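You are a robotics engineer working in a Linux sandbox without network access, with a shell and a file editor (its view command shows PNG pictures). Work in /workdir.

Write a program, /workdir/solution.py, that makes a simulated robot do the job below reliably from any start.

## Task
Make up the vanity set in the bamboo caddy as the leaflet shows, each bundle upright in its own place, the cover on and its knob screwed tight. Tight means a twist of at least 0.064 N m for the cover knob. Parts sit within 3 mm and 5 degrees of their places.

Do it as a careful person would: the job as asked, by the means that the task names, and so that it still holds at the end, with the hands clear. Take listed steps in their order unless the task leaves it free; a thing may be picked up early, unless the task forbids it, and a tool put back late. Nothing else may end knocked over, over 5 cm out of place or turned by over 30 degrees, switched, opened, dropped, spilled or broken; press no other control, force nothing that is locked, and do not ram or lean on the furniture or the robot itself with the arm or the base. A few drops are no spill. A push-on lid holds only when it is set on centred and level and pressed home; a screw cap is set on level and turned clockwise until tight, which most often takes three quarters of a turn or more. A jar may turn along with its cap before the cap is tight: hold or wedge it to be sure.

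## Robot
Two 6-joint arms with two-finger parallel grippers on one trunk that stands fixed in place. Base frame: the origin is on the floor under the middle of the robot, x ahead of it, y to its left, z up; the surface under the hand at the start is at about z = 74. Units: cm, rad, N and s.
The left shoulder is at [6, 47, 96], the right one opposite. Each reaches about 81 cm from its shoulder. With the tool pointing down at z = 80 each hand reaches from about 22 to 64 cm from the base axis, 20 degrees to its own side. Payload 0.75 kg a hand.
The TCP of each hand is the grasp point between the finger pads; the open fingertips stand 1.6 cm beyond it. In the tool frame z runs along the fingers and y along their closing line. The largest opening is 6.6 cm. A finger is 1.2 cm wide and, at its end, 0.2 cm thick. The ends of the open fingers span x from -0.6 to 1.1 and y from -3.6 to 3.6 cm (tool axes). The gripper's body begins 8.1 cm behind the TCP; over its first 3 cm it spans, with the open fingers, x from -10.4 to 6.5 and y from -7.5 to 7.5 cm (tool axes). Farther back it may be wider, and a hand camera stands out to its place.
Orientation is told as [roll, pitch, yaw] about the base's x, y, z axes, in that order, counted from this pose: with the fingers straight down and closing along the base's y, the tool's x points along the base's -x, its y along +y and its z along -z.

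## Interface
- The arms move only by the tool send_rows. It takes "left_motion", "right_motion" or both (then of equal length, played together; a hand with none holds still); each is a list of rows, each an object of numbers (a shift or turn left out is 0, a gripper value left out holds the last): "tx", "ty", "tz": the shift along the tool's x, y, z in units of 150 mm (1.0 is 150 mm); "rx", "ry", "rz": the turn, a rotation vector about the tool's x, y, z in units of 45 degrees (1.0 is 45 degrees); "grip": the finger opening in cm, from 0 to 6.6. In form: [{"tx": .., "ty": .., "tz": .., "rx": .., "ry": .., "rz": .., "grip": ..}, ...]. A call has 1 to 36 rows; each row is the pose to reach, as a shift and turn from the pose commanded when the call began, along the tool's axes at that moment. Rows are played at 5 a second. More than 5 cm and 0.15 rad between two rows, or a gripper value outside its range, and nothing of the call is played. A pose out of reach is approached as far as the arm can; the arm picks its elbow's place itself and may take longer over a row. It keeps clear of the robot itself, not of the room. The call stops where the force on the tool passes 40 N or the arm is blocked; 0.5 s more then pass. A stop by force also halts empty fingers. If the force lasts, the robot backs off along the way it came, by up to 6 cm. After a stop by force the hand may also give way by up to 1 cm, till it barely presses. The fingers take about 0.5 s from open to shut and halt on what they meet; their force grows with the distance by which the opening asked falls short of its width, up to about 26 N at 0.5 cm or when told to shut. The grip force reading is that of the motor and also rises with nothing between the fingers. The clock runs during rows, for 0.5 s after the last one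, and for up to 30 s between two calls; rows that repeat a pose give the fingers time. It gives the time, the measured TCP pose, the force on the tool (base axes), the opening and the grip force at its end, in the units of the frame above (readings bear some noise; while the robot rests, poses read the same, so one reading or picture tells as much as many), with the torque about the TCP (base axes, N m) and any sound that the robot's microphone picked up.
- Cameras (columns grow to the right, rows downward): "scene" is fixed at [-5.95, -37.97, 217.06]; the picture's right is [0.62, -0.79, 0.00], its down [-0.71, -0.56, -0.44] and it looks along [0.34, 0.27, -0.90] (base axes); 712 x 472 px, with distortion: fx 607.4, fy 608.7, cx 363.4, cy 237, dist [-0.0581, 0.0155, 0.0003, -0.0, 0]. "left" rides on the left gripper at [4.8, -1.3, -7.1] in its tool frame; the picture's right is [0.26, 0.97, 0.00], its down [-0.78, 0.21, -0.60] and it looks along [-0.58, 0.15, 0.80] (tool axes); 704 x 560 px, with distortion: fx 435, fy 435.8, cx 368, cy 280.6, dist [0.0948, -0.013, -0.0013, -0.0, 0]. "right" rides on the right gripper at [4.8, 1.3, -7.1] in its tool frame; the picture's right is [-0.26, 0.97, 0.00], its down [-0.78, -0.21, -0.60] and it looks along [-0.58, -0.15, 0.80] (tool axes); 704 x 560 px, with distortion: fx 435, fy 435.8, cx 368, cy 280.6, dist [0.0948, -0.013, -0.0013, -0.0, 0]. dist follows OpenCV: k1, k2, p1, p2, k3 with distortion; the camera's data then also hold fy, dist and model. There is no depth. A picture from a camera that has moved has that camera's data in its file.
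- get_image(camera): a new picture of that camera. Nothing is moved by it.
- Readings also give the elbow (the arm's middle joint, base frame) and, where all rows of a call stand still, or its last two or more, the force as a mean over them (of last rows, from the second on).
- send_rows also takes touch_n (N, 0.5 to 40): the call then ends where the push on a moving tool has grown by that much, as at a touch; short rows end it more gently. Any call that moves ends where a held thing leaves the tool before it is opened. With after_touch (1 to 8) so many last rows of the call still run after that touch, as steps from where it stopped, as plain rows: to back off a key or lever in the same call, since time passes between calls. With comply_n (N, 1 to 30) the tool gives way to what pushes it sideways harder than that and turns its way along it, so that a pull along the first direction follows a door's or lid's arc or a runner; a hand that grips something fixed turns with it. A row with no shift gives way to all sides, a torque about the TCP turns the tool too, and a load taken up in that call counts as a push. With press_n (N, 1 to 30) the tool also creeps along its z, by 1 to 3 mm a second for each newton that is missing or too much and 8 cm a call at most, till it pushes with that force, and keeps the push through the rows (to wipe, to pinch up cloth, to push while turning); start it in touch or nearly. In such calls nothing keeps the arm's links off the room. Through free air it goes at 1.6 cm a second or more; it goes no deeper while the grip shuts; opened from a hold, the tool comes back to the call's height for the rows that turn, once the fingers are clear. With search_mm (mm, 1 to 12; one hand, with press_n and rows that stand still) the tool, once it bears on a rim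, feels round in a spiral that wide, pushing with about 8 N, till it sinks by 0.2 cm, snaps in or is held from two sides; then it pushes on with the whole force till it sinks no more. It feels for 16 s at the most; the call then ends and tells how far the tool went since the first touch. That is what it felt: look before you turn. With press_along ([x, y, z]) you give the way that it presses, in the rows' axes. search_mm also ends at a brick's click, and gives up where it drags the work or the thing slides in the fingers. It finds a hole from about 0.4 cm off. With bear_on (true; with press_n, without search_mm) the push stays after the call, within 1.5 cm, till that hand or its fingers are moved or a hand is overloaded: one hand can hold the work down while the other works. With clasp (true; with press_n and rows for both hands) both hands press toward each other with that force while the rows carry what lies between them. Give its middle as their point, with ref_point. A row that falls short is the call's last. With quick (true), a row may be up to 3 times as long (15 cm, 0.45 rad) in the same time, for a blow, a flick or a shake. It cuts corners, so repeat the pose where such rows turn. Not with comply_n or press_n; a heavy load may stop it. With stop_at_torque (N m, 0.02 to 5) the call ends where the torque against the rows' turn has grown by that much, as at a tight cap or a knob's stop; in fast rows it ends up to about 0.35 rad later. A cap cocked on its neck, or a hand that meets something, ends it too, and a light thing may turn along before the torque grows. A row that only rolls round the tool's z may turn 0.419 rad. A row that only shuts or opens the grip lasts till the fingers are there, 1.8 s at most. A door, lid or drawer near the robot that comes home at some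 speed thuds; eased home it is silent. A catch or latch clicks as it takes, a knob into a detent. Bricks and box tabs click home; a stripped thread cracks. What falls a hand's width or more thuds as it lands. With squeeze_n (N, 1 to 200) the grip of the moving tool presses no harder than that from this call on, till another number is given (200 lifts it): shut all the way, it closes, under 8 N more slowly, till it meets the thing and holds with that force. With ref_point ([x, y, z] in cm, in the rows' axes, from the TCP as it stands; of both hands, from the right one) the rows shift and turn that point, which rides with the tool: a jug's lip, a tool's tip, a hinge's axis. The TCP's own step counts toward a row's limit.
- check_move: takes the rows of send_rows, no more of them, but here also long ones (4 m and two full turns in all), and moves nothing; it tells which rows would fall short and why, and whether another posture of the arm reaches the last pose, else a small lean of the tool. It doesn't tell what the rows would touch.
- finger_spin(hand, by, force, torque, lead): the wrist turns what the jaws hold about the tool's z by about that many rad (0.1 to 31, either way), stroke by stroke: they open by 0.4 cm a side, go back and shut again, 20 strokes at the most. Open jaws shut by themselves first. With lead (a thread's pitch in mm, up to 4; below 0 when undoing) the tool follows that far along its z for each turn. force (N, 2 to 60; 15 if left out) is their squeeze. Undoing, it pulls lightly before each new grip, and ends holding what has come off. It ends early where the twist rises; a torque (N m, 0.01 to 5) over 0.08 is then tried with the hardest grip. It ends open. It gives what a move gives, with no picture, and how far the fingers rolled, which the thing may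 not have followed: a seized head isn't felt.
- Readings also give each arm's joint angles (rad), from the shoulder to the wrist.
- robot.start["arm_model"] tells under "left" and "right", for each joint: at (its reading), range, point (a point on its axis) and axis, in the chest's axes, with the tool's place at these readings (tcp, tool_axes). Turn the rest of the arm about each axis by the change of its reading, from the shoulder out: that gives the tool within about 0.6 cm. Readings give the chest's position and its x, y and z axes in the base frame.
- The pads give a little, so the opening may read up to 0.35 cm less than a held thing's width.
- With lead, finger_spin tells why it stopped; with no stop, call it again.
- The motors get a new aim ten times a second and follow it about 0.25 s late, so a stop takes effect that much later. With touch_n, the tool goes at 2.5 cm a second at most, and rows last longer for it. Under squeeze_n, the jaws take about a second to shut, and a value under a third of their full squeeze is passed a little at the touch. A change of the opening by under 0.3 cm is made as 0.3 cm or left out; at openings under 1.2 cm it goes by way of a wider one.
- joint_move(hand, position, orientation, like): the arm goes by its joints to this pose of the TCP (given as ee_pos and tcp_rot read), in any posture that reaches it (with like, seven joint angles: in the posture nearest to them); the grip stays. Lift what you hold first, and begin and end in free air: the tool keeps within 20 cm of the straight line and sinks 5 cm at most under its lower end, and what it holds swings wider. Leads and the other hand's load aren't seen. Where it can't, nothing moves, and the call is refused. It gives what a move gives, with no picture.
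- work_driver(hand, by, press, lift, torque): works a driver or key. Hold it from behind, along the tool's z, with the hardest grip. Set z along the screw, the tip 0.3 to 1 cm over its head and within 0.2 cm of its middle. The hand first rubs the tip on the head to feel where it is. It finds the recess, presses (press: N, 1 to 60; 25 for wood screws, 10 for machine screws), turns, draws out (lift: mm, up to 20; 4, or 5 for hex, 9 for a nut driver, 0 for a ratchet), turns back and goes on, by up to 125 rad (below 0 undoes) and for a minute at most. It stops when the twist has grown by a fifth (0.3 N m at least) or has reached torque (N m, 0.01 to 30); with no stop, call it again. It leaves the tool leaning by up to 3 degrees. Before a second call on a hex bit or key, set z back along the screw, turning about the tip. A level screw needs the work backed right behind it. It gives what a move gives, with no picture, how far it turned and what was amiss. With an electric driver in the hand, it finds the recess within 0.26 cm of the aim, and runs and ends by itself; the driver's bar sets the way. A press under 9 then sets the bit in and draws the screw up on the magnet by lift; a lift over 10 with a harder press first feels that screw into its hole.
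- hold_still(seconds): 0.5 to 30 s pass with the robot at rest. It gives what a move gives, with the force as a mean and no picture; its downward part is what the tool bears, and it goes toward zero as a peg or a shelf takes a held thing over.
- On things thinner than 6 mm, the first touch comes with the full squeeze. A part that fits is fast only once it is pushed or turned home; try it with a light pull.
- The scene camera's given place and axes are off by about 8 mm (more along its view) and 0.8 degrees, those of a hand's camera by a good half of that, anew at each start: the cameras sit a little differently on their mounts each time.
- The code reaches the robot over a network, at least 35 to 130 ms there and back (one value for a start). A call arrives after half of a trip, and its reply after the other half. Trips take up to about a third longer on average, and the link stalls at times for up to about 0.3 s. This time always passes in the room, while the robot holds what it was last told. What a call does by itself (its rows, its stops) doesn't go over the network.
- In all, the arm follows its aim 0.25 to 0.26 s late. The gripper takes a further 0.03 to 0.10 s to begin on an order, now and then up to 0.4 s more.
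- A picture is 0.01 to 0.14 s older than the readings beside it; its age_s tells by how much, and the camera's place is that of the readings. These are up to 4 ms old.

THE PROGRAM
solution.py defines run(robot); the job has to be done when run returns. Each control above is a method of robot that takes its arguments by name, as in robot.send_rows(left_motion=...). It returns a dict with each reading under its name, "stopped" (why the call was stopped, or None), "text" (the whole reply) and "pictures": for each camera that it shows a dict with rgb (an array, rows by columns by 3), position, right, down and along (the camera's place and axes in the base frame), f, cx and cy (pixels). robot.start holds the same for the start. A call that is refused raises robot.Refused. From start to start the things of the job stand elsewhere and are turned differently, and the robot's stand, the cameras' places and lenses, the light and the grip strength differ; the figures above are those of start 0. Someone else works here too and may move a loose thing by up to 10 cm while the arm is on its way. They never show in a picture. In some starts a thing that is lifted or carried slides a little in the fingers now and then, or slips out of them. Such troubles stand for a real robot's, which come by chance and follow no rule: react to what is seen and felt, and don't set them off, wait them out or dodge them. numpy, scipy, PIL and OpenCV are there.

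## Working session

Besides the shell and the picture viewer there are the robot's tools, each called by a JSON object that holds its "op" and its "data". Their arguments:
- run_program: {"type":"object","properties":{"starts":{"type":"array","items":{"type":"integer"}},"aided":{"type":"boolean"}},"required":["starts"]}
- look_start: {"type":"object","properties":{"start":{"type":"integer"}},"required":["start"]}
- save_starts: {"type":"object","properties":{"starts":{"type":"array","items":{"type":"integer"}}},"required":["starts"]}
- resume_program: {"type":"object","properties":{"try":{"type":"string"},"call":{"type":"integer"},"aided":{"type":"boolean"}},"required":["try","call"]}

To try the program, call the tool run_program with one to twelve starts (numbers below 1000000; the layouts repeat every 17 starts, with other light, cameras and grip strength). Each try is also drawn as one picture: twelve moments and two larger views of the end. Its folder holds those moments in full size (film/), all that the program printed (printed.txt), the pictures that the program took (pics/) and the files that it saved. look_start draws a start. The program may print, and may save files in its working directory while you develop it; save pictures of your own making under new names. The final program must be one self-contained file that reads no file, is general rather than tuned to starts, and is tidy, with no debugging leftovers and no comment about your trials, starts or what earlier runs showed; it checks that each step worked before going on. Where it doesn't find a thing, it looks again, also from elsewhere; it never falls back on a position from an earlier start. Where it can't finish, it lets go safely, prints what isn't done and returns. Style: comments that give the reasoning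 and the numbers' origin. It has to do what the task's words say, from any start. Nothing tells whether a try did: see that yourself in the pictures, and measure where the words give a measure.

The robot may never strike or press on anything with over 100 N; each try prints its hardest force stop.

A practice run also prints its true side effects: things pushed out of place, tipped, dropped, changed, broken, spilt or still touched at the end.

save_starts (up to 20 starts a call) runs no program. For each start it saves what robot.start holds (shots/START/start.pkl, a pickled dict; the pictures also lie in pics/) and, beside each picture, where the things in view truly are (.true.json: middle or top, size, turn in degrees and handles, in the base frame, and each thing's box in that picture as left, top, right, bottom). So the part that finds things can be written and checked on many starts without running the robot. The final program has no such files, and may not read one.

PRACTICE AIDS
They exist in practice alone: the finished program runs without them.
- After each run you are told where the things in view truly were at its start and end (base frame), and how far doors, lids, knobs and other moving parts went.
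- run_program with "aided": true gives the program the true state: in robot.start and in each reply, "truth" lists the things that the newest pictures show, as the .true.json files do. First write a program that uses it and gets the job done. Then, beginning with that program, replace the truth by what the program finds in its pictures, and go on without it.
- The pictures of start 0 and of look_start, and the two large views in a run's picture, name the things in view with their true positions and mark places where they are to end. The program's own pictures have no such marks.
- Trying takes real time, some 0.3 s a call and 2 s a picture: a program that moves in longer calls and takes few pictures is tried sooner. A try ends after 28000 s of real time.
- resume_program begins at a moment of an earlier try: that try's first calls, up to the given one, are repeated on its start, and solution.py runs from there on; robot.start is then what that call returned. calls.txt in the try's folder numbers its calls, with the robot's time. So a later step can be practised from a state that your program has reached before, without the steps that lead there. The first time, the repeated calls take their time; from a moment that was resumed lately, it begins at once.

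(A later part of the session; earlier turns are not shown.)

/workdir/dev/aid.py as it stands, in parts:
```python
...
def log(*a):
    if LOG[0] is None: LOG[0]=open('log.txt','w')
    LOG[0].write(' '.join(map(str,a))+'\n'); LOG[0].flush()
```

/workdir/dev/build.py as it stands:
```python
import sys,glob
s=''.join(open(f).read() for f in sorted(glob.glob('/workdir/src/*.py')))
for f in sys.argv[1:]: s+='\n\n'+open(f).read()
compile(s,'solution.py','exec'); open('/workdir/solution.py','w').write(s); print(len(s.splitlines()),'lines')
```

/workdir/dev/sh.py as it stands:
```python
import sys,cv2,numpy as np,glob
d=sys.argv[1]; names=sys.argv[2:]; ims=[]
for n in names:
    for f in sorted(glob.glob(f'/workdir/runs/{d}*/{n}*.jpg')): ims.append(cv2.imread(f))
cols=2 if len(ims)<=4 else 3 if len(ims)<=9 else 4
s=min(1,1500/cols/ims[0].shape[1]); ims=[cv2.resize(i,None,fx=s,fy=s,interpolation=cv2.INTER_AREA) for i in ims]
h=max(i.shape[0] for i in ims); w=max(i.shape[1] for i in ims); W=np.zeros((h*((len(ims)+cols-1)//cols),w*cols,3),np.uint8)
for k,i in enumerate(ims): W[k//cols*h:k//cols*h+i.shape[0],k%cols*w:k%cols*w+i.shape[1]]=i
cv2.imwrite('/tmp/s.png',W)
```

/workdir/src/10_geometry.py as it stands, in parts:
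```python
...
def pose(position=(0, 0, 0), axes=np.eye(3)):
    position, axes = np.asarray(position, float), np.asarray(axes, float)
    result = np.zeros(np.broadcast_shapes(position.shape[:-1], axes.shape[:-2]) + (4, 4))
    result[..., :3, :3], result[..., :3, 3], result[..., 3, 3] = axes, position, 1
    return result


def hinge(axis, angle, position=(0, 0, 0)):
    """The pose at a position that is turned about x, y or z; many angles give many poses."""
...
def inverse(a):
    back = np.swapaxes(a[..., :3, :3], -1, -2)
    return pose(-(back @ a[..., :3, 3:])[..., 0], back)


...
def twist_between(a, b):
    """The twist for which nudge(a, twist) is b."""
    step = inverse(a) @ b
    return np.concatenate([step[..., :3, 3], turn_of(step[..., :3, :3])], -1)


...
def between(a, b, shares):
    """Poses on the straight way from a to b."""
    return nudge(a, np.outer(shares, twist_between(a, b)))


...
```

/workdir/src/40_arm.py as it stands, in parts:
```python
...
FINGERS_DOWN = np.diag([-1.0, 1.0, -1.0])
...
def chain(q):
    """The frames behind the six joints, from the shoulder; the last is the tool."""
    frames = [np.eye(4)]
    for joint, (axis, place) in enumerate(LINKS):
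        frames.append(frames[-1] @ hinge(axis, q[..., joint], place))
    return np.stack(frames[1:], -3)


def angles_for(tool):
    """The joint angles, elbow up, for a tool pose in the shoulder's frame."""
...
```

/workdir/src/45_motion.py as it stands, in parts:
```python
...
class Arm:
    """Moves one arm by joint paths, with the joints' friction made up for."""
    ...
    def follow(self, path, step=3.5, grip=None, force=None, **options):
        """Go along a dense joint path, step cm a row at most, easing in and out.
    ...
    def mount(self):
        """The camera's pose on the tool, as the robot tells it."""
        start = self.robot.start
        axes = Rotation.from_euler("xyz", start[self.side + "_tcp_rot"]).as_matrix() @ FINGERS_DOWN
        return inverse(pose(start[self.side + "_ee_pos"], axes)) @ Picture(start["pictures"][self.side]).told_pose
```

{"op": "run_program", "data": {"starts": [4,10,1,16], "aided": true}}

```text
start 4: the program crashed; ended at 188 s after 81 calls; force stops 0; side effects: none; picture: runs/024_start4/film.png
truly, at the start (base frame, cm): divider middle [49.6, -22.0, 78.5], turned -94.0 degrees; divider middle [49.1, -27.9, 78.5], turned -94.0 degrees; pink swab bundle middle [43.6, 16.3, 78.6], turned 67.0 degrees; blue banded pad stack middle [57.1, 8.2, 78.3], turned 138.0 degrees; black swab bundle middle [32.2, -13.0, 78.6], turned -31.0 degrees; clear cover middle [60.6, -7.3, 78.3], turned -75.0 degrees; cover knob middle [34.3, -2.3, 76.2], turned -131.0 degrees; bamboo caddy middle [45.7, -6.6, 76.9], turned -94.0 degrees; vanity set kitting board middle [46.7, -6.7, 75.2], turned -94.0 degrees
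truly, at the end (base frame, cm): divider middle [52.2, -4.0, 75.1], turned 175.0 degrees; pink swab bundle middle [43.6, 16.3, 78.6], turned 67.0 degrees; blue banded pad stack middle [57.1, 8.2, 78.3], turned 138.0 degrees; clear cover middle [60.6, -7.3, 78.3], turned -75.0 degrees; cover knob middle [34.3, -2.3, 76.2], turned -131.0 degrees; bamboo caddy middle [45.6, -6.6, 77.4], turned -94.0 degrees; vanity set kitting board middle [46.6, -6.7, 75.2], turned -94.0 degrees; vanity set leaflet middle [80.8, -1.0, 87.3], turned -87.0 degrees
 hand): the held thing left the tool; the commanded pose is now the measured one
Traceback (most recent call last):
  File "solution.py", line 2274, in run
    try: run0(spy)
         ~~~~^^^^^
  File "solution.py", line 2163, in run
    advance(cell, due[0])
    ~~~~~~~^^^^^^^^^^^^^^
  File "solution.py", line 2247, in g
    log('==',name,t.name if t else '',f'#{c.robot.n} t{c.robot.last["time"]:.0f}'); r=f(c,*a,**kw)
                                                                                      ~^^^^^^^^^^^
  File "solution.py", line 2114, in advance
    seek(cell, thing)
    ~~~~^^^^^^^^^^^^^
  File "solution.py", line 2247, in g
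    log('==',name,t.name if t else '',f'#{c.robot.n} t{c.robot.last["time"]:.0f}'); r=f(c,*a,**kw)
                                                                                      ~^^^^^^^^^^^
  File "solution.py", line 1576, in seek
    views = [overview(cell)]
             ~~~~~~~~^^^^^^
  File "solution.py", line 1373, in overview
    cell.park(arm)
    ~~~~~~~~~^^^^^
  File "solution.py", line 1363, in park
    self.travel(arm, arm.park)
    ~~~~~~~~~~~^^^^^^^^^^^^^^^
  File "solution.py", line 1359, in travel
    arm.follow(path, 2.8 if load else 3.6, grip)
    ~~~~~~~~~~^^^^^^^^^^^^^^^^^^^^^^^^^^^^^^^^^^
  File "solution.py", line 1034, in follow
    self.send(commands + [command] * (1 + (way[-1] > 3)), grip, self.spring(force) if force else 0.0, **options)
    ~~~~~~~~~^^^^^^^^^^^^^^^^^^^^^^^^^^^^^^^^^^^^^^^^^^^^^^^^^^^^^^^^^^^^^^^^^^^^^^^^^^^^^^^^^^^^^^^^^^^^^^^^^^^
  File "solution.py", line 2234, in send
    try: send0(a,commands,*b,**kw)
         ~~~~~^^^^^^^^^^^^^^^^^^^^
  File "solution.py", line 1004, in send
    self.read(self.robot.send_rows(**{self.side + "_motion": rows}, **options))
              ~~~~~~~~~~~~~~~~~~~~^^^^^^^^^^^^^^^^^^^^^^^^^^^^^^^^^^^^^^^^^^^^
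  File "solution.py", line 2192, in g
    t0=time.time(); o=f(**kw); s.T[k]=s.T.get(k,0)+time.time()-t0; s.n+=1; s.last=o if 'time' in o else s.last
                      ~^^^^^^
Refused: row 12 steps farther than a row can; nothing moved

start 10: the program ran to its end; ended at 677 s after 374 calls; force stops 0; side effects: none; picture: runs/024_start10/film.png
truly, at the start (base frame, cm): divider middle [52.7, -23.9, 78.5], turned -95.0 degrees; divider middle [52.2, -29.9, 78.5], turned -95.0 degrees; pink swab bundle middle [47.6, 26.3, 75.8], turned 179.0 degrees; blue banded pad stack middle [59.7, 12.8, 78.3], turned -26.0 degrees; black swab bundle middle [42.9, 9.8, 78.6], turned -157.0 degrees; clear cover middle [62.8, -16.8, 78.3], turned -117.0 degrees; cover knob middle [35.7, -19.2, 76.2], turned -93.0 degrees; bamboo caddy middle [49.0, -8.5, 76.9], turned -95.0 degrees
truly, at the end (base frame, cm): divider middle [49.3, -6.1, 78.8], turned -95.0 degrees; divider middle [48.9, -11.1, 78.8], turned -95.0 degrees; pink swab bundle middle [49.6, -3.6, 79.2], turned 28.0 degrees; blue banded pad stack middle [49.0, -8.6, 78.9], turned -33.0 degrees; black swab bundle middle [48.7, -13.5, 79.2], turned -111.0 degrees; clear cover middle [49.0, -8.6, 81.5], turned -95.0 degrees; cover knob middle [49.0, -8.6, 85.8], turned 1.0 degrees; bamboo caddy middle [49.1, -8.6, 76.9], turned -95.0 degrees; vanity set kitting board middle [50.0, -8.6, 75.2], turned -95.0 degrees; vanity set leaflet middle [86.3, -14.4, 87.3], turned -106.0 degrees
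ABORT
calls 374 robot 676s real 1238s cpu 74 {'send_rows': 1020, 'get_image': 124}

start 1: the program ran to its end; ended at 954 s after 564 calls; force stops 0; side effects: none; picture: runs/024_start1/film.png
truly, at the start (base frame, cm): divider middle [54.2, -13.2, 78.5], turned -96.0 degrees; divider middle [53.5, -19.1, 78.5], turned -96.0 degrees; pink swab bundle middle [44.3, 18.2, 78.6], turned 120.0 degrees; blue banded pad stack middle [74.1, 18.7, 75.8], turned 85.0 degrees; black swab bundle middle [37.9, 10.5, 78.6], turned -63.0 degrees; clear cover middle [65.0, -7.1, 78.3], turned 89.0 degrees; cover knob middle [39.9, -15.6, 76.2], turned 145.0 degrees; bamboo caddy middle [50.9, 2.3, 76.9], turned -96.0 degrees; vanity set kitting board middle [51.9, 2.2, 75.2], turned -96.0 degrees
truly, at the end (base frame, cm): divider middle [51.1, 4.8, 78.8], turned -96.0 degrees; divider middle [50.6, -0.2, 78.8], turned -96.0 degrees; pink swab bundle middle [51.6, 7.3, 79.2], turned -143.0 degrees; blue banded pad stack middle [50.9, 2.5, 78.9], turned 94.0 degrees; black swab bundle middle [50.1, -2.6, 79.2], turned -60.0 degrees; clear cover middle [50.8, 2.3, 81.5], turned 83.0 degrees; cover knob middle [50.8, 2.3, 85.8], turned -110.0 degrees; bamboo caddy middle [50.8, 2.3, 76.9], turned -97.0 degrees; vanity set kitting board middle [51.8, 2.2, 75.2], turned -96.0 degrees; vanity set leaflet middle [85.4, -8.9, 87.3], turned -100.0 degrees
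the left divider stays on the rim
the left divider does not go down
the left divider stays on the rim
the left divider stays on the rim
the pink swabs does not go down
ABORT
calls 564 robot 953s real 1739s cpu 93 {'send_rows': 1461, 'get_image': 171}

start 16: the program ran to its end; ended at 580 s after 288 calls; force stops 0; side effects: none; picture: runs/024_start16/film.png
truly, at the start (base frame, cm): divider middle [47.7, -15.9, 78.5], turned -88.0 degrees; divider middle [47.9, -21.9, 78.5], turned -88.0 degrees; pink swab bundle middle [45.4, 13.4, 78.6], turned 73.0 degrees; blue banded pad stack middle [55.4, 13.3, 78.3], turned -99.0 degrees; black swab bundle middle [31.8, 15.0, 78.6], turned -109.0 degrees; clear cover middle [58.0, -5.9, 78.3], turned -82.0 degrees; cover knob middle [23.8, -17.0, 75.3], turned 61.0 degrees; bamboo caddy middle [42.2, -1.1, 76.9], turned -88.0 degrees; vanity set kitting board middle [43.2, -1.0, 75.2], turned -88.0 degrees
truly, at the end (base frame, cm): divider middle [42.0, 1.4, 78.8], turned -88.0 degrees; divider middle [42.2, -3.6, 78.8], turned -88.0 degrees; pink swab bundle middle [42.1, 3.8, 79.2], turned 99.0 degrees; blue banded pad stack middle [42.3, -1.0, 78.9], turned -144.0 degrees; black swab bundle middle [42.2, -6.2, 79.2], turned -85.0 degrees; clear cover middle [42.2, -1.2, 81.5], turned -88.0 degrees; cover knob middle [23.8, -17.0, 75.3], turned 61.0 degrees; bamboo caddy middle [42.2, -1.1, 76.9], turned -88.0 degrees; vanity set kitting board middle [43.2, -1.0, 75.2], turned -88.0 degrees
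the knob is not where it was
no clear way for the left arm
no clear way for the left arm
ABORT
calls 288 robot 580s real 1058s cpu 98 {'send_rows': 846, 'get_image': 94}
```

```bash
cd /workdir; sed -n '/== insert_div/,$p' runs/024_start4/log.txt | cut -c1-200
```

```text
== insert_divider left divider #45 t116
     #46 r n14 q2 0.91 lag[ -3   3 -11   1  10  -3] F[-5. -5. -0.] M0.04 gap 4.23 [-2.64  0.11  8.99] tilt(-0.2,-0.3) yaw 0.1 
     #47 l n18 q2 0.24 lag[  -29  1093 -1815   357  1642   -27] F[-4.  4. -1.] M-0.35 gap 6.60 [-16.77  -5.49  27.38] 
v003 #49 left  ok0 B0.8 T0/0.00 B0.1 T125/0.71 d0.07/1 [-2.68  0.13  9.05] tilt(0.7,-0.6) yaw -0.1 | true [-1.77  0.88  8.8 ] tilt 1 yaw -1
     #50 r n12 q2 0.93 lag[ -93  126 -240  167  237 -105] F[ 5.  3. -1.] M0.06 gap 4.23 [-1.71  1.22  8.74] tilt(0.3,-1.5) yaw -1.4 
     #51 r n12 q2 0.91 lag[ -93  135 -259  167  251 -102] F[ 6.  5. -1.] M0.04 gap 4.23 [-1.78  1.26  8.75] tilt(0.1,-1.3) yaw -1.5 
     #52 r n12 q2 0.93 lag[ -93  128 -239  167  234 -104] F[ 5.  3. -0.] M0.02 gap 4.23 [-1.7   1.21  8.56] tilt(0.2,-1.4) yaw -1.6 
     #53 r n12 q2 0.91 lag[ -93  138 -262  170  251 -104] F[ 7.  6. -1.] M0.02 gap 4.23 [-1.84  1.26  8.68] tilt(0.1,-1.2) yaw -1.5 
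     #54 r n12 q2 0.91 lag[ -93  138 -262  163  252  -97] F[7. 5. 0.] M0.02 gap 4.23 [-1.74  1.37  8.67] tilt(-0.1,-1.4) yaw -1.8 
v004 #56 left  ok0 B0.5 T0/0.00 B0.7 T126/0.74 d0.01/0 [-1.74  1.31  8.61] tilt(-0.2,-1.4) yaw -1.8 | true [-1.69  1.28  8.7 ] tilt 1 yaw -2
     #57 r n12 q2 0.92 lag[ -93  132 -249  165  244 -102] F[ 6.  4. -0.] M0.04 gap 4.23 [-1.7   1.21  8.6 ] tilt(-0.1,-1.4) yaw -1.5 
     #58 r n12 q2 0.92 lag[ -93  132 -249  165  242  -97] F[ 7.  4. -2.] M0.04 gap 4.23 [-1.75  1.25  8.6 ] tilt(0.1,-1.4) yaw -1.8 
     #59 r n12 q2 0.92 lag[ -93  133 -252  166  245 -103] F[ 6.  4. -0.] M0.03 gap 4.23 [-1.75  1.25  8.63] tilt(0.0,-1.4) yaw -1.5 
     #60 r n12 q2 0.92 lag[ -93  132 -251  163  243 -100] F[ 6.  6. -1.] M0.03 gap 4.23 [-1.73  1.32  8.66] tilt(-0.0,-1.6) yaw -1.7 
     #61 r n12 q2 0.91 lag[ -93  135 -254  164  245 -102] F[6. 5. 0.] M0.04 gap 4.23 [-1.75  1.31  8.58] tilt(-0.0,-1.5) yaw -1.5 
     #62 r n21 q2 0.94 lag[ -92  128 -251  172  251 -107] F[ 7.  6. -1.] M0.04 gap 4.23 [-1.85  1.05  7.54] tilt(0.1,-1.3) yaw -1.6 
v005 #64 left  ok0 B0.5 T0/0.00 B0.7 T126/0.65 d0.02/0 [-1.83  1.06  7.54] tilt(0.2,-1.1) yaw -1.5 | true [-1.68  1.09  7.6 ] tilt 1 yaw -2
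!! the left divider does not go down
     #65 r n6 q2 0.94 lag[-92  32  21   7 -19  -9] F[-0. -1. -2.] M0.02 gap 4.23 [-1.65  0.95  7.52] tilt(-0.3,-0.9) yaw -1.5 
== insert_divider left divider #65 t158
     #66 r n5 q2 0.94 lag[-65  22  44  -1 -34   2] F[ 2.  1. -2.] M-0.05 gap 4.23 [0.04 2.46 7.77] tilt(-0.3,-0.1) yaw -3.6 
v006 #68 left  ok0 B0.3 T0/0.00 B0.9 T127/0.87 d0.02/0 [0.03 2.46 7.75] tilt(-0.4,-0.1) yaw -3.7 | true [0.13 2.42 7.9 ] tilt 0 yaw -4
     #69 r n13 q2 1.18 lag[-80  27  14   9 -24  -6] F[ 5.  4. -0.] M0.04 gap 4.23 [0.37 2.59 7.26] tilt(-0.8,-11.3) yaw -4.3 
     #70 r n10 q2 1.19 lag[-81  22  32   0 -26   2] F[ 1. -1. -1.] M0.03 gap 4.24 [0.54 2.67 7.45] tilt(-1.1,-11.6) yaw -4.0 
     #71 r n10 q2 1.18 lag[-97  -2  29 -11 -35   0] F[-1. -5.  1.] M0.06 gap 4.23 [1.03 3.63 7.62] tilt(-0.9,-12.3) yaw -4.7 
     #72 r n11 q2 1.18 lag[-101    2   30  -14  -38    0] F[ 3. -2.  2.] M0.08 gap 4.23 [1.2  3.78 7.38] tilt(-1.2,-12.4) yaw -4.8 
     #73 r n11 q2 1.19 lag[-93  20  32 -14 -36   2] F[ 3. -1.  0.] M0.08 gap 4.24 [0.89 3.44 7.7 ] tilt(-0.9,-12.5) yaw -4.5 
v007 #75 left  ok1 B0.3 T0/0.00 B0.5 T132/0.40 d0.13/5 [0.82 3.4  7.83] tilt(-3.5,-11.7) yaw -0.1 | true [1.27 3.4  8.  ] tilt 22 yaw -5
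     #76 r n10 q2 1.26 lag[-91  19  10  -8 -29  -6] F[7. 3. 1.] M0.13 gap 4.24 [0.59 3.32 7.92] tilt(-0.6,-12.4) yaw -4.5 
     #77 r n10 q2 1.25 lag[-84  -4  23  -9 -36   3] F[ 2. -3.  4.] M0.09 gap 4.24 [0.24 3.09 7.94] tilt(-0.3,-12.5) yaw -4.2 
     #78 r n10 q2 1.25 lag[0 0 0 0 0 0] F[-0. -0.  2.] M0.01 gap 3.09 [-0.27  2.14  7.51] tilt(-0.6,-11.7) yaw -3.3 stopped in row 10 (right hand): the held thing left the tool; the commanded pose is 
!! the right arm was stopped: stopped in row 10 (right hand): the held thing left the tool; the commanded pose is now the measured one
== recover  #78 t183
     #79 r n3 q2 1.25 lag[ 0  0  0  0 -4 -3] F[1. 1. 0.] M0.03 gap 4.59 [-0.24  1.93  8.87] 
     #80 r n13 q2 1.31 lag[-19  41   9  -9  -1   0] F[ 9.  6. -9.] M-0.13 gap 4.59 [ 2.16  0.39 14.42] 
== advance left divider #80 t188
== seek left divider #80 t188
     #80 l n21 q2 0.24 lag[  -29  1093 -1815   357  1642   -27] F[-4.  4. -1.] M-0.35 gap 6.60 [-16.84  -5.54  27.23] 
```

```bash
cd /workdir && sed -n '/== plan left/,/== advance right/p' runs/024_start1/log.txt | cut -c1-170 | head -64
```

```text
== plan left divider #35 t83
  -> right 2.8 w4.3 38u 38u goal
== take left divider #35 t83
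     #36 r n23 q2 1.49 lag[ -7  -5   8   3  -1 -12] F[-4. -1.  2.] M0.08 gap 5.80 [19.53  4.74 11.54] 
v001 #37 left  ok0 B0.9 T81/0.96 d0.05/4 [14.95  5.    3.55] tilt(0.3,-0.0) yaw -0.1 | true [15.07  4.9   3.6 ] tilt 0 yaw 0
     #38 r n7 q2 1.40 lag[-7 -4  1 -4  4 12] F[-4. -2.  0.] M-0.07 gap 5.80 [17.71  4.99  9.21] 
v002 #39 left  ok0 B0.9 T81/0.95 d0.03/0 [14.95  5.    3.52] tilt(0.2,0.1) yaw 0.1 | true [15.07  4.9   3.6 ] tilt 0 yaw 0
     #40 r n6 q2 1.38 lag[-7 -3  3 -2  6  5] F[-4. -2.  1.] M0.03 gap 5.80 [16.99  5.02  8.17] 
     #41 r n9 q2 1.32 lag[-7 -4  0 -9  8  3] F[-5. -3.  2.] M0.09 gap 5.80 [14.96  5.05  5.68] 
     #42 r n3 q2 1.32 lag[-7 -3 -2 -8  8  3] F[-5. -3.  1.] M0.04 gap 4.24 [14.92  5.09  5.7 ] 
     #43 r n2 q2 1.32 lag[-7 -3 -2 -8  8  3] F[-5. -2.  1.] M0.03 gap 4.24 [14.92  5.09  5.7 ] 
     #44 r n7 q2 1.30 lag[-7 28  1  4  7 -4] F[-0. -1. -3.] M-0.03 gap 4.24 [14.84  4.97  6.25] tilt(0.3,0.8) yaw 0.1 
== plan left divider #44 t130
  -> right 2.2 w4.3 38u 38u goal
== put left divider #44 t130
== insert_divider left divider #44 t130
     #45 r n14 q2 0.67 lag[-4  3 -9 -8 11  3] F[-5. -6. -0.] M0.04 gap 4.24 [-2.65 -0.16  8.98] tilt(-0.1,-0.1) yaw 0.1 
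     #46 l n15 q2 1.66 lag[ 8 -6 12 -5  8  0] F[-4.  2. -1.] M0.0 gap 6.60 [-16.11  -6.7   18.31] 
v003 #48 left  ok2 B0.8 T87/0.85 B0.7 T113/0.56 d0.09/1 [-2.57 -0.1   9.06] tilt(-0.3,-1.3) yaw -0.2 | true [-2.51 -0.06  9.1 ] tilt 1 yaw 0
     #49 r n12 q2 0.94 lag[ -9  34 -21  -5  11   6] F[ 7.  6. -2.] M-0.04 gap 4.24 [-2.43 -0.32  7.78] tilt(-0.2,-11.2) yaw -0.1 
     #50 r n3 q2 0.94 lag[-10  35 -21  -7  11   6] F[ 6.  5. -2.] M-0.05 gap 4.24 [-2.45 -0.3   7.91] tilt(-0.1,-11.3) yaw -0.1 
     #51 r n3 q2 0.94 lag[ -9  36 -22  -7  12   7] F[ 6.  5. -2.] M-0.04 gap 4.24 [-2.53 -0.42  7.91] tilt(-0.1,-11.3) yaw 0.0 
     #52 r n3 q2 0.94 lag[ -9  37 -23  -8  12   7] F[ 4.  5. -2.] M-0.03 gap 4.24 [-2.53 -0.42  7.91] tilt(-0.1,-11.3) yaw 0.0 
     #53 r n3 q2 0.94 lag[ -9  37 -24 -10  14   7] F[ 5.  4. -2.] M-0.03 gap 4.24 [-2.5  -0.42  7.95] tilt(-0.2,-11.4) yaw 0.1 
v004 #55 left  ok0 B0.8 T115/0.72 B0.7 T86/0.73 d0.01/0 [-2.52 -0.44  7.97] tilt(-0.2,-11.4) yaw 0.1 | true [-2.47 -0.46  8.  ] tilt 11 yaw 0
     #56 r n7 q2 0.97 lag[ -8  -2 -13 -11   6   4] F[0. 2. 1.] M0.0 gap 4.24 [-2.49 -0.53  7.09] tilt(0.1,-11.9) yaw 0.1 
v005 #58 left  ok0 B0.8 T97/0.73 B0.7 T84/0.71 d0.01/0 [-2.48 -0.51  7.1 ] tilt(0.1,-11.7) yaw 0.1 | true [-2.47 -0.46  7.1 ] tilt 11 yaw 0
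     #59 r n7 q2 0.95 lag[-26   1  -9 -17   9  -2] F[-4. -6.  1.] M-0.01 gap 4.24 [-2.89 -1.35  7.23] tilt(0.3,-9.7) yaw 0.6 
     #60 r n7 q2 0.86 lag[-20  -1  -7 -27   0   4] F[-1. -5.  1.] M-0.01 gap 4.24 [-3.06 -1.27  7.42] tilt(0.2,-6.3) yaw 0.6 
     #61 r n8 q2 0.80 lag[-20  -3 -15 -17   5   7] F[-3. -6.  4.] M-0.05 gap 4.24 [-3.3  -1.18  7.3 ] tilt(0.9,-3.7) yaw 0.7 
     #62 r n14 q2 0.80 lag[-27   4 -36 -17   0  12] F[9. 4. 6.] M-0.14 gap 4.24 [-3.01 -1.17  7.25] tilt(0.6,-3.7) yaw 1.5 
     #63 r n14 q2 0.78 lag[-27   5 -35 -14  -9   8] F[9. 6. 7.] M-0.06 gap 4.24 [-3.07 -1.03  7.15] tilt(0.6,-4.0) yaw 2.3 
!! the left divider stays on the rim
     #64 r n6 q2 0.76 lag[ 4 35 -1 -9  1 -1] F[ 0.  0. -3.] M0.01 gap 4.24 [-2.92 -0.82  8.47] tilt(0.4,-4.1) yaw 2.0 
== insert_divider left divider #64 t162
     #65 r n6 q2 0.65 lag[ 4  3 -3 -9  4  0] F[-6. -6.  0.] M0.01 gap 4.24 [-2.65 -0.18  8.93] tilt(0.1,-0.2) yaw 0.0 
v006 #67 left  ok0 B0.4 T98/0.74 B0.3 T103/0.75 d0.19/7 [-2.47 -0.13  8.92] tilt(-6.6,-1.1) yaw -1.8 | true [-2.4  -0.15  9.  ] tilt 6 yaw -2
     #68 r n13 q2 1.01 lag[ -8  35 -25 -22  16  18] F[ 6.  5. -2.] M0.01 gap 4.24 [-2.43 -0.4   8.05] tilt(-0.4,-11.4) yaw 0.1 
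     #69 r n3 q2 1.01 lag[ -8  35 -25 -23  17  19] F[ 6.  6. -2.] M0.05 gap 4.24 [-2.43 -0.4   8.05] tilt(-0.4,-11.4) yaw 0.1 
     #70 r n3 q2 1.02 lag[ -8  31 -14 -12   6  14] F[ 6.  5. -2.] M0.01 gap 4.24 [-2.42 -0.4   8.06] tilt(-0.1,-11.3) yaw -0.4 
v007 #72 left  ok0 B0.4 T117/0.67 B0.3 T104/0.66 d0.01/0 [-2.42 -0.39  8.05] tilt(-0.1,-11.0) yaw -0.2 | true [-2.37 -0.45  8.1 ] tilt 11 yaw -1
     #73 r n3 q2 1.02 lag[ -8  32 -19 -12  13  14] F[ 6.  5. -1.] M0.01 gap 4.24 [-2.49 -0.48  8.12] tilt(-0.1,-11.2) yaw -0.1 
     #74 r n8 q2 1.04 lag[-10  -2 -18  -8   5   4] F[1. 1. 3.] M0.01 gap 4.24 [-2.56 -0.32  7.32] tilt(0.4,-11.9) yaw -0.2 
v008 #76 left  ok0 B0.5 T101/0.73 B0.3 T104/0.65 d0.03/0 [-2.55 -0.33  7.34] tilt(0.4,-12.1) yaw -0.4 | true [-2.59 -0.27  7.4 ] tilt 12 yaw -1
!! the left divider does not go down
     #77 r n6 q2 1.03 lag[-8 32  2 -8  2  3] F[ 0. -1. -2.] M-0.03 gap 4.24 [-2.56 -0.43  8.56] tilt(0.3,-11.9) yaw -0.5 
== insert_divider left divider #77 t176
     #78 r n8 q2 0.78 lag[  4   3  -3 -10   4   0] F[-7. -5. -0.] M0.01 gap 4.24 [-2.64 -0.13  8.97] tilt(0.1,-0.2) yaw 0.1 
v009 #80 left  ok0 B0.4 T136/0.76 B0.3 T102/0.56 d0.10/3 [-2.73 -0.11  8.98] tilt(0.1,-0.5) yaw 3.0 | true [-2.6  -0.17  9.  ] tilt 1 yaw 0
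     #81 r n13 q2 1.06 lag[ -7  34 -18 -10   6  15] F[ 5.  5. -2.] M0.02 gap 4.24 [-2.54 -0.41  8.05] tilt(-0.0,-11.3) yaw -0.3 
v010 #83 left  ok2 B0.4 T104/0.67 B0.3 T110/0.59 d0.10/3 [-2.46 -0.43  8.  ] tilt(0.0,-11.2) yaw -3.2 | true [-2.38 -0.35  8.1 ] tilt 11 yaw -3
     #84 r n6 q2 1.02 lag[  5   1  -2 -15   5  19] F[-5. -4.  0.] M-0.04 gap 4.24 [-2.6  -0.61  8.28] tilt(-0.1,-11.4) yaw -0.0 
     #85 r n3 q2 1.02 lag[  6   0  -2 -17   5  19] F[-6. -4.  1.] M-0.08 gap 4.24 [-2.6  -0.61  8.28] tilt(-0.1,-11.4) yaw -0.0 
     #86 r n3 q2 1.02 lag[  7  -1  -2 -18   5  20] F[-5. -3.  1.] M-0.09 gap 4.24 [-2.6  -0.61  8.28] tilt(-0.1,-11.4) yaw -0.0 
     #87 r n3 q2 1.02 lag[  5   2  -4 -18   5  18] F[-5. -4.  0.] M-0.07 gap 4.24 [-2.54 -0.48  8.16] tilt(-0.1,-11.5) yaw -0.0 
     #88 r n8 q2 1.03 lag[  1  -5 -14  -4   3   5] F[-4. -1.  4.] M-0.05 gap 4.24 [-2.47 -0.27  7.28] tilt(0.5,-11.7) yaw -0.4 
v011 #90 left  ok2 B0.5 T100/0.76 B0.3 T108/0.74 d0.01/0 [-2.48 -0.27  7.29] tilt(0.8,-11.9) yaw -0.6 | true [-2.48 -0.36  7.3 ] tilt 12 yaw -1
     #91 r n8 q2 1.01 lag[-33  -5  -3 -17  -6   0] F[-3. -6.  1.] M-0.11 gap 4.24 [-2.8  -1.07  7.28] tilt(0.4,-10.4) yaw 0.4 
     #92 r n8 q2 0.93 lag[-17  -3  -3 -16  -6  -2] F[-2. -5.  2.] M-0.1 gap 4.24 [-2.99 -1.24  7.3 ] tilt(0.3,-6.5) yaw 1.0 
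     #93 r n8 q2 0.88 lag[-17  -8  -9 -11  -3  -2] F[-0. -4.  4.] M-0.05 gap 4.24 [-3.29 -1.11  7.3 ] tilt(1.1,-4.1) yaw 0.8 
     #94 r n14 q2 0.88 lag[-25   0 -32  -8  -5  11] F[9. 2. 7.] M-0.15 gap 4.24 [-3.02 -1.19  7.24] tilt(0.8,-4.3) yaw 2.0 
     #95 r n14 q2 0.85 lag[-24   5 -39  -5  -5  11] F[8. 5. 6.] M-0.14 gap 4.24 [-3.15 -1.18  7.1 ] tilt(0.7,-4.6) yaw 3.3 
!! the left divider stays on the rim
     #96 r n6 q2 0.84 lag[  3  34  -6 -11   7   6] F[ 1.  1. -2.] M0.04 gap 4.24 [-2.9  -0.84  8.62] tilt(0.6,-4.5) yaw 2.9 
```

```bash
cd /workdir && ls runs/024_start4 | head -40 | tr '\n' ' '; grep -E '^ *(4[5-9]|50|62|65|66)\b' runs/024_start4/calls.txt | cut -c1-420; for r in 10 16; do grep -A9 -E '^v00[5]|^v014 ' runs/024_start$r/log.txt | cut -c1-150 | grep -v '==' | head -16; done; python3 dev/sh.py 024_start4 v003
```

```text
at35.ck at80.ck calls.txt film film.png log.txt pics printed.txt seek35.pk solution.py v001.pk v001a.jpg v002.pk v002a.jpg v003.pk v003a.jpg v003b.jpg v004.pk v004a.jpg v004b.jpg v005.pk v005a.jpg v005b.jpg v006.pk v006a.jpg v006b.jpg v007.pk v007a.jpg v007b.jpg 45 115.9 s send_rows
46 119.4 s send_rows
47 121.1 s send_rows
48 121.2 s get_image
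49 121.3 s get_image
50 123.1 s send_rows
62 157.1 s send_rows
65 158.3 s send_rows
66 160.1 s send_rows
v005 #57 left  ok0 B0.9 T79/0.82 B0.8 T86/0.76 d0.03/0 [-2.5  -0.64  6.77] tilt(-0.1,-11.1) yaw 0.1 | true [-2.56 -0.63  6.9 ] tilt 11 yaw 0
     #58 r n4 q2 1.28 lag[-20  10  13 -37  -2  11] F[-2. -5. -0.] M-0.06 gap 4.23 [-2.67 -1.28  6.78] tilt(0.2,-9.3) yaw -0.0 
     #59 r n7 q2 1.21 lag[-17  12  15 -41 -10  12] F[-1. -4. -1.] M-0.12 gap 4.23 [-2.75 -1.11  6.76] tilt(0.1,-5.5) yaw 0.1 
     #60 r n6 q2 1.17 lag[-18   2  21 -36 -19  11] F[-2. -5.  2.] M-0.07 gap 4.23 [-2.89 -0.87  6.58] tilt(0.8,-3.6) yaw -0.2 
     #61 r n8 q2 1.07 lag[  6   7  21 -22 -12   5] F[-6. -4.  1.] M-0.03 gap 4.23 [-2.69 -0.13  5.65] tilt(0.4,-0.2) yaw 0.2 
v006 #63 left  ok2 B0.9 T100/0.72 B0.7 T60/0.85 d0.14/3 [-2.6  -0.1   5.55] tilt(-2.1,-2.0) yaw 0.0 | true [-2.61 -0.03  5.6 ] tilt 3 yaw 0
     #64 r n8 q2 1.09 lag[  1   8   1 -26  -4   3] F[0. 1. 2.] M0.01 gap 4.23 [-2.46  0.13  3.93] tilt(0.2,-0.4) yaw 0.1 
     #65 r n3 q2 1.09 lag[  0   6 -12 -10  -5   2] F[-0.  3.  9.] M-0.01 gap 4.23 [-2.43  0.03  3.78] tilt(-0.3,-0.8) yaw 0.6 
v007 #67 left  ok0 B0.8 T39/0.90 B0.7 T41/0.73 d0.07/1 [-2.49  0.03  3.79] tilt(1.2,-0.9) yaw 0.3 | true [-2.42  0.09  3.9 ] tilt 0 yaw 0
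     #68 r n1 q2 1.09 lag[ -2  25   5 -27   0  10] F[-0. -1.  4.] M-0.05 gap 4.23 [-2.46  0.05  3.78] tilt(1.1,-0.9) yaw 0.2 
--
v014 #102 right ok2 B0.9 T98/0.76 B0.9 T57/0.84 d0.16/5 [ 2.35 -0.1   5.54] tilt(-3.4,-2.8) yaw -0.5 | true [ 2.42 -0.09  5.6 ] tilt 4 yaw -1
     #103 r n10 q2 0.99 lag[  2   9   0 -26   1  12] F[-4. -2.  3.] M-0.1 gap 4.25 [2.61 0.02 3.75] tilt(-0.1,0.0) yaw -0.1 
     #104 r n3 q2 0.99 lag[ -2  -2  -2 -18  -5   5] F[0. 1. 9.] M0.04 gap 4.25 [2.61 0.07 3.74] tilt(-0.2,-0.2) yaw 0.0 
v015 #106 right ok0 B0.9 T30/0.83 B0.8 T54/0.74 d0.05/1 [2.61 0.02 3.76] tilt(-0.5,-0.5) yaw 0.7 | true [2.6  0.13 3.9 ] tilt 0 yaw 0
     #107 r n1 q2 0.99 lag[ -1  23   4 -23   0   7] F[-2. -1. -0.] M-0.05 gap 4.25 [2.57 0.07 3.82] tilt(-0.5,-0.6) yaw 0.7 
v005 #53 left  ok0 B0.8 T89/0.84 B0.8 T91/0.57 d0.07/0 [-2.5  -0.45  7.03] tilt(-0.4,-11.6) yaw -0.2 | true [-2.52 -0.41  7.  ] tilt 11 yaw 0
     #54 r n7 q2 1.25 lag[-19  -3   1 -13   4   9] F[ 0. -4. -0.] M-0.02 gap 4.22 [-2.73 -1.28  6.86] tilt(-0.1,-9.3) yaw -0.2 
     #55 r n7 q2 1.18 lag[-15  -6  11 -17  -9  10] F[-2. -5.  1.] M-0.1 gap 4.26 [-2.8  -1.18  6.93] tilt(0.0,-5.7) yaw -0.2 
     #56 r n7 q2 1.13 lag[-15  -9  -2  -7  -3   5] F[-2. -5.  3.] M-0.11 gap 4.26 [-3.19 -0.97  6.9 ] tilt(0.8,-3.5) yaw -0.0 
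     #57 r n14 q2 1.13 lag[-22  -3 -22  -8  -2  -3] F[5. 2. 3.] M0.02 gap 4.29 [-2.96 -1.06  6.81] tilt(0.7,-2.9) yaw 0.7 
     #58 r n14 q2 1.10 lag[-23   3 -26  -9  -7   4] F[7. 5. 4.] M0.01 gap 4.29 [-2.99 -0.86  6.53] tilt(0.6,-2.4) yaw 0.8 
     #59 r n7 q2 1.03 lag[10 -7  0  2  3 -3] F[-5. -5.  2.] M0.14 gap 4.22 [-2.92 -0.14  6.08] tilt(0.3,-0.5) yaw 0.6 
v006 #61 left  ok2 B0.8 T98/0.59 B0.8 T85/0.66 d0.24/5 [-2.71 -0.21  6.04] tilt(-5.0,-0.2) yaw -0.4 | true [-2.81 -0.1   6.1 ] tilt 5 yaw 0
     #62 r n12 q2 1.14 lag[  7 -20 -16   7  12  10] F[-3. -2. 10.] M0.05 gap 4.22 [-3.    0.03  5.1 ] tilt(0.8,-0.4) yaw -0.3 
     #63 r n3 q2 1.16 lag[  5   5 -22  12  -3   3] F[5. 7. 4.] M-0.01 gap 4.22 [-2.43 -0.1   4.29] tilt(-0.3,-0.6) yaw -0.0 
--
v014 #100 right ok0 B0.8 T57/0.75 B0.7 T111/0.75 d0.11/4 [ 2.33 -0.11  5.73] tilt(-2.9,-2.8) yaw -0.3 | true [ 2.4  -0.18  5.7 ] tilt 4 yaw 0
     #101 r n9 q2 1.11 lag[  7  -3 -19  -9  12   8] F[0. 0. 1.] M-0.02 gap 4.26 [2.4  0.05 3.99] tilt(-0.4,-0.4) yaw 0.1 
     #102 r n3 q2 1.12 lag[  2  -8 -17   5   2   2] F[2. 3. 7.] M0.0 gap 4.26 [ 2.61 -0.    3.77] tilt(-1.1,-0.7) yaw 0.3 
v015 #104 right ok0 B0.8 T34/0.74 B0.7 T60/0.83 d0.03/2 [ 2.57 -0.03  3.79] tilt(-0.1,-0.6) yaw -1.1 | true [ 2.5  -0.09  3.9 ] tilt 0 yaw 0
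     #105 r n1 q2 1.12 lag[-2  8 -5  2  8 -4] F[-2. -1. -1.] M0.0 gap 4.26 [2.62 0.   3.89] tilt(-0.3,-0.6) yaw -1.0 
```

View /workdir/runs/024_start4/film.png

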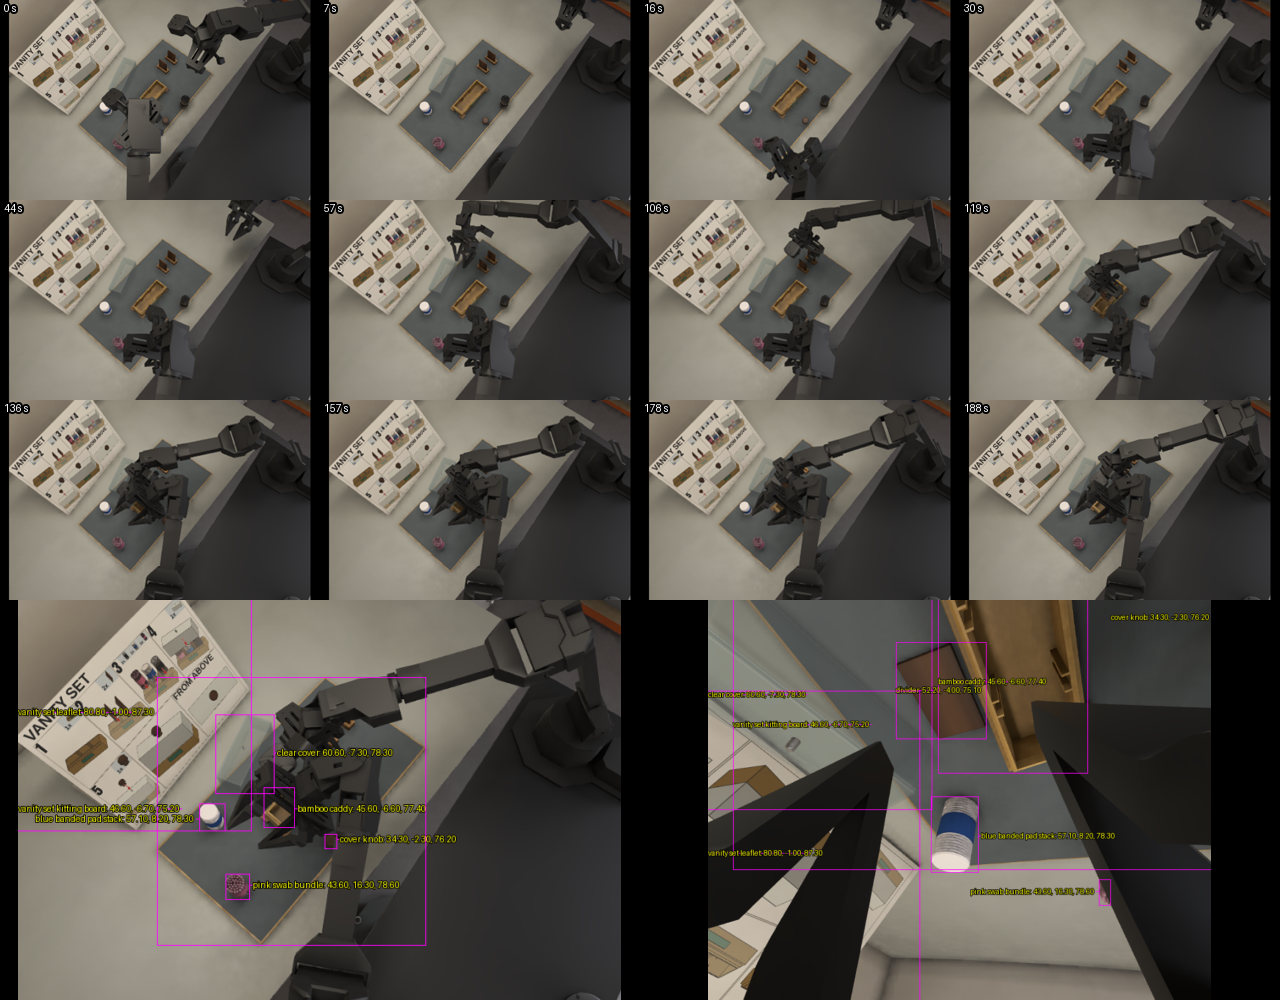

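```bash
cd /workdir && grep ' l n' runs/024_start4/log.txt | head -12 | cut -c1-200; head -c 600 runs/024_start4/printed.txt; grep -h ' [lr] n' runs/02[24]_start*/log.txt | grep -E 'lag\[[^]]*[0-9]{3}' | cut -c1-90 | awk 'NR<=3 || NR>22'
```

```text
     #1 l n15 q2 2.10 lag[  3   1   1 -14  -2   3] F[ 2. -1.  1.] M0.03 gap 6.60  
     #5 l n18 q2 1.51 lag[  5 -12  12   5   8  -8] F[-2.  4. -1.] M-0.01 gap 6.60 [-15.1   -8.45  21.82] 
     #7 l n16 q2 2.11 lag[ 3  8 -7 -1  7  0] F[ 2. -4.  0.] M-0.04 gap 6.60 [-22.79 -12.24  19.8 ] 
     #9 l n17 q2 1.70 lag[ 34 -43  25   5 -45 -27] F[1. 5. 3.] M-0.16 gap 4.00 [-16.56 -22.77  15.05] 
     #11 l n16 q2 1.70 lag[ -315   -40   718   508   222 -1267] F[0. 5. 5.] M-0.07 gap 6.60 [-16.8  -22.84  15.1 ] 
     #13 l n20 q2 1.70 lag[-698 -131  890  481   28  270] F[-0.  5.  4.] M-0.19 gap 3.00 [-16.78 -22.84  15.07] 
     #15 l n13 q2 1.69 lag[-464   31  266  -81  816  -81] F[1. 5. 6.] M-0.32 gap 6.60 [-16.76 -22.85  15.11] 
     #17 l n15 q2 1.69 lag[-333 -278  940  374  212  -84] F[-0.  6.  5.] M-0.33 gap 6.60 [-16.75 -22.85  15.11] 
     #20 l n31 q2 1.49 lag[-893  671 -616  450  260   36] F[ 2. -3. -0.] M0.0 gap 6.60 [-24.35 -17.08  27.04] 
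     #36 l n16 q2 1.48 lag[-894  673 -623  452  265   46] F[ 2. -4.  1.] M0.0 gap 6.60 [-24.2  -17.17  27.23] 
     #47 l n18 q2 0.24 lag[  -29  1093 -1815   357  1642   -27] F[-4.  4. -1.] M-0.35 gap 6.60 [-16.77  -5.49  27.38] 
     #80 l n21 q2 0.24 lag[  -29  1093 -1815   357  1642   -27] F[-4.  4. -1.] M-0.35 gap 6.60 [-16.84  -5.54  27.23] 
the left divider does not go down
the right arm was stopped: stopped in row 10 (right hand): the held thing left the tool; the commanded pose is now the measured one
Traceback (most recent call last):
  File "solution.py", line 2274, in run
    try: run0(spy)
         ~~~~^^^^^
  File "solution.py", line 2163, in run
    advance(cell, due[0])
    ~~~~~~~^^^^^^^^^^^^^^
  File "solu     #272 l n22 q2 1.46 lag[  18 -100  101   29   67  240] F[-1.  3.  1.] M0.06 gap 4.56 [
     #274 l n3 q2 1.46 lag[  26 -101   99   31   62  240] F[1. 3. 1.] M0.03 gap 6.04 [  8.
```

```bash
cd /workdir && cat > dev/e7.py <<'E'
def run(robot):
    a=Arm(robot,'left'); b=Arm(robot,'right')
    for x in (a,b): x.follow(np.linspace(x.q,x.park,40))
    def rows(a,tools):
        st=twist_between(chain(a.command)[-1],inverse(a.shoulder)@np.array(tools))/np.repeat([15,np.pi/4],3)
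        return [dict(zip(("tx","ty","tz","rx","ry","rz"),map(float,s))) for s in st]
    T=lambda x,y,z,yaw=0: hinge(Z,yaw,(x,y,z))@pose(axes=FINGERS_DOWN)
    a.follow(np.linspace(a.q,angles_for(inverse(a.shoulder)@T(34,10,93)),40))
    r=robot.check_move(left_motion=rows(a,[T(30,10,93)])); log({k:v for k,v in r.items() if k!='pictures'})
    r=robot.check_move(left_motion=rows(a,[T(30,10,80),T(25,10,78),T(15,10,78),T(5,10,78)])); log({k:v for k,v in r.items() if k!='pictures'})
    for y in (0,15):
      for z in (76,82,88,94,100,110):
        for yaw in (0,-1.57):
            r=robot.check_move(left_motion=rows(a,[T(x,y,z,yaw) for x in np.arange(36,0,-1.)])); log(y,z,yaw,r['text'][:110].replace('\n',' '))
    a.follow(angles_for(inverse(a.shoulder)@between(T(34,10,93),T(14,10,88),np.linspace(0,1,30))))
    log({k:v for k,v in a.reply.items() if k!='pictures' and 'right' not in k},a.q-a.command)
    r=a.reply
    try:
        r=robot.joint_move(hand='left',position=list(np.array(r['left_ee_pos'])+[0,0,0]),orientation=list(r['left_tcp_rot'])); log(r['text'][:400])
    except robot.Refused as e: log('refused',e)
E
python3 dev/build.py dev/aid.py dev/e7.py
```

```text
2243 lines
```

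{"op": "run_program", "data": {"starts": [4], "aided": true}}

```text
start 4: the program ran to its end; ended at 16 s after 31 calls; force stops 0; side effects: none; picture: runs/025_start4/film.png
truly, at the start (base frame, cm): divider middle [49.6, -22.0, 78.5], turned -94.0 degrees; divider middle [49.1, -27.9, 78.5], turned -94.0 degrees; pink swab bundle middle [43.6, 16.3, 78.6], turned 67.0 degrees; blue banded pad stack middle [57.1, 8.2, 78.3], turned 138.0 degrees; black swab bundle middle [32.2, -13.0, 78.6], turned -31.0 degrees; clear cover middle [60.6, -7.3, 78.3], turned -75.0 degrees; cover knob middle [34.3, -2.3, 76.2], turned -131.0 degrees; bamboo caddy middle [45.7, -6.6, 76.9], turned -94.0 degrees; vanity set kitting board middle [46.7, -6.7, 75.2], turned -94.0 degrees
truly, at the end (base frame, cm): divider middle [49.6, -22.0, 78.5], turned -94.0 degrees; divider middle [49.1, -27.9, 78.5], turned -94.0 degrees; pink swab bundle middle [43.6, 16.3, 78.6], turned 67.0 degrees; blue banded pad stack middle [57.1, 8.2, 78.3], turned 138.0 degrees; black swab bundle middle [32.2, -13.0, 78.6], turned -31.0 degrees; clear cover middle [60.6, -7.3, 78.3], turned -75.0 degrees; cover knob middle [34.3, -2.3, 76.2], turned -131.0 degrees; bamboo caddy middle [45.7, -6.6, 76.9], turned -94.0 degrees; vanity set kitting board middle [46.7, -6.7, 75.2], turned -94.0 degrees
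```

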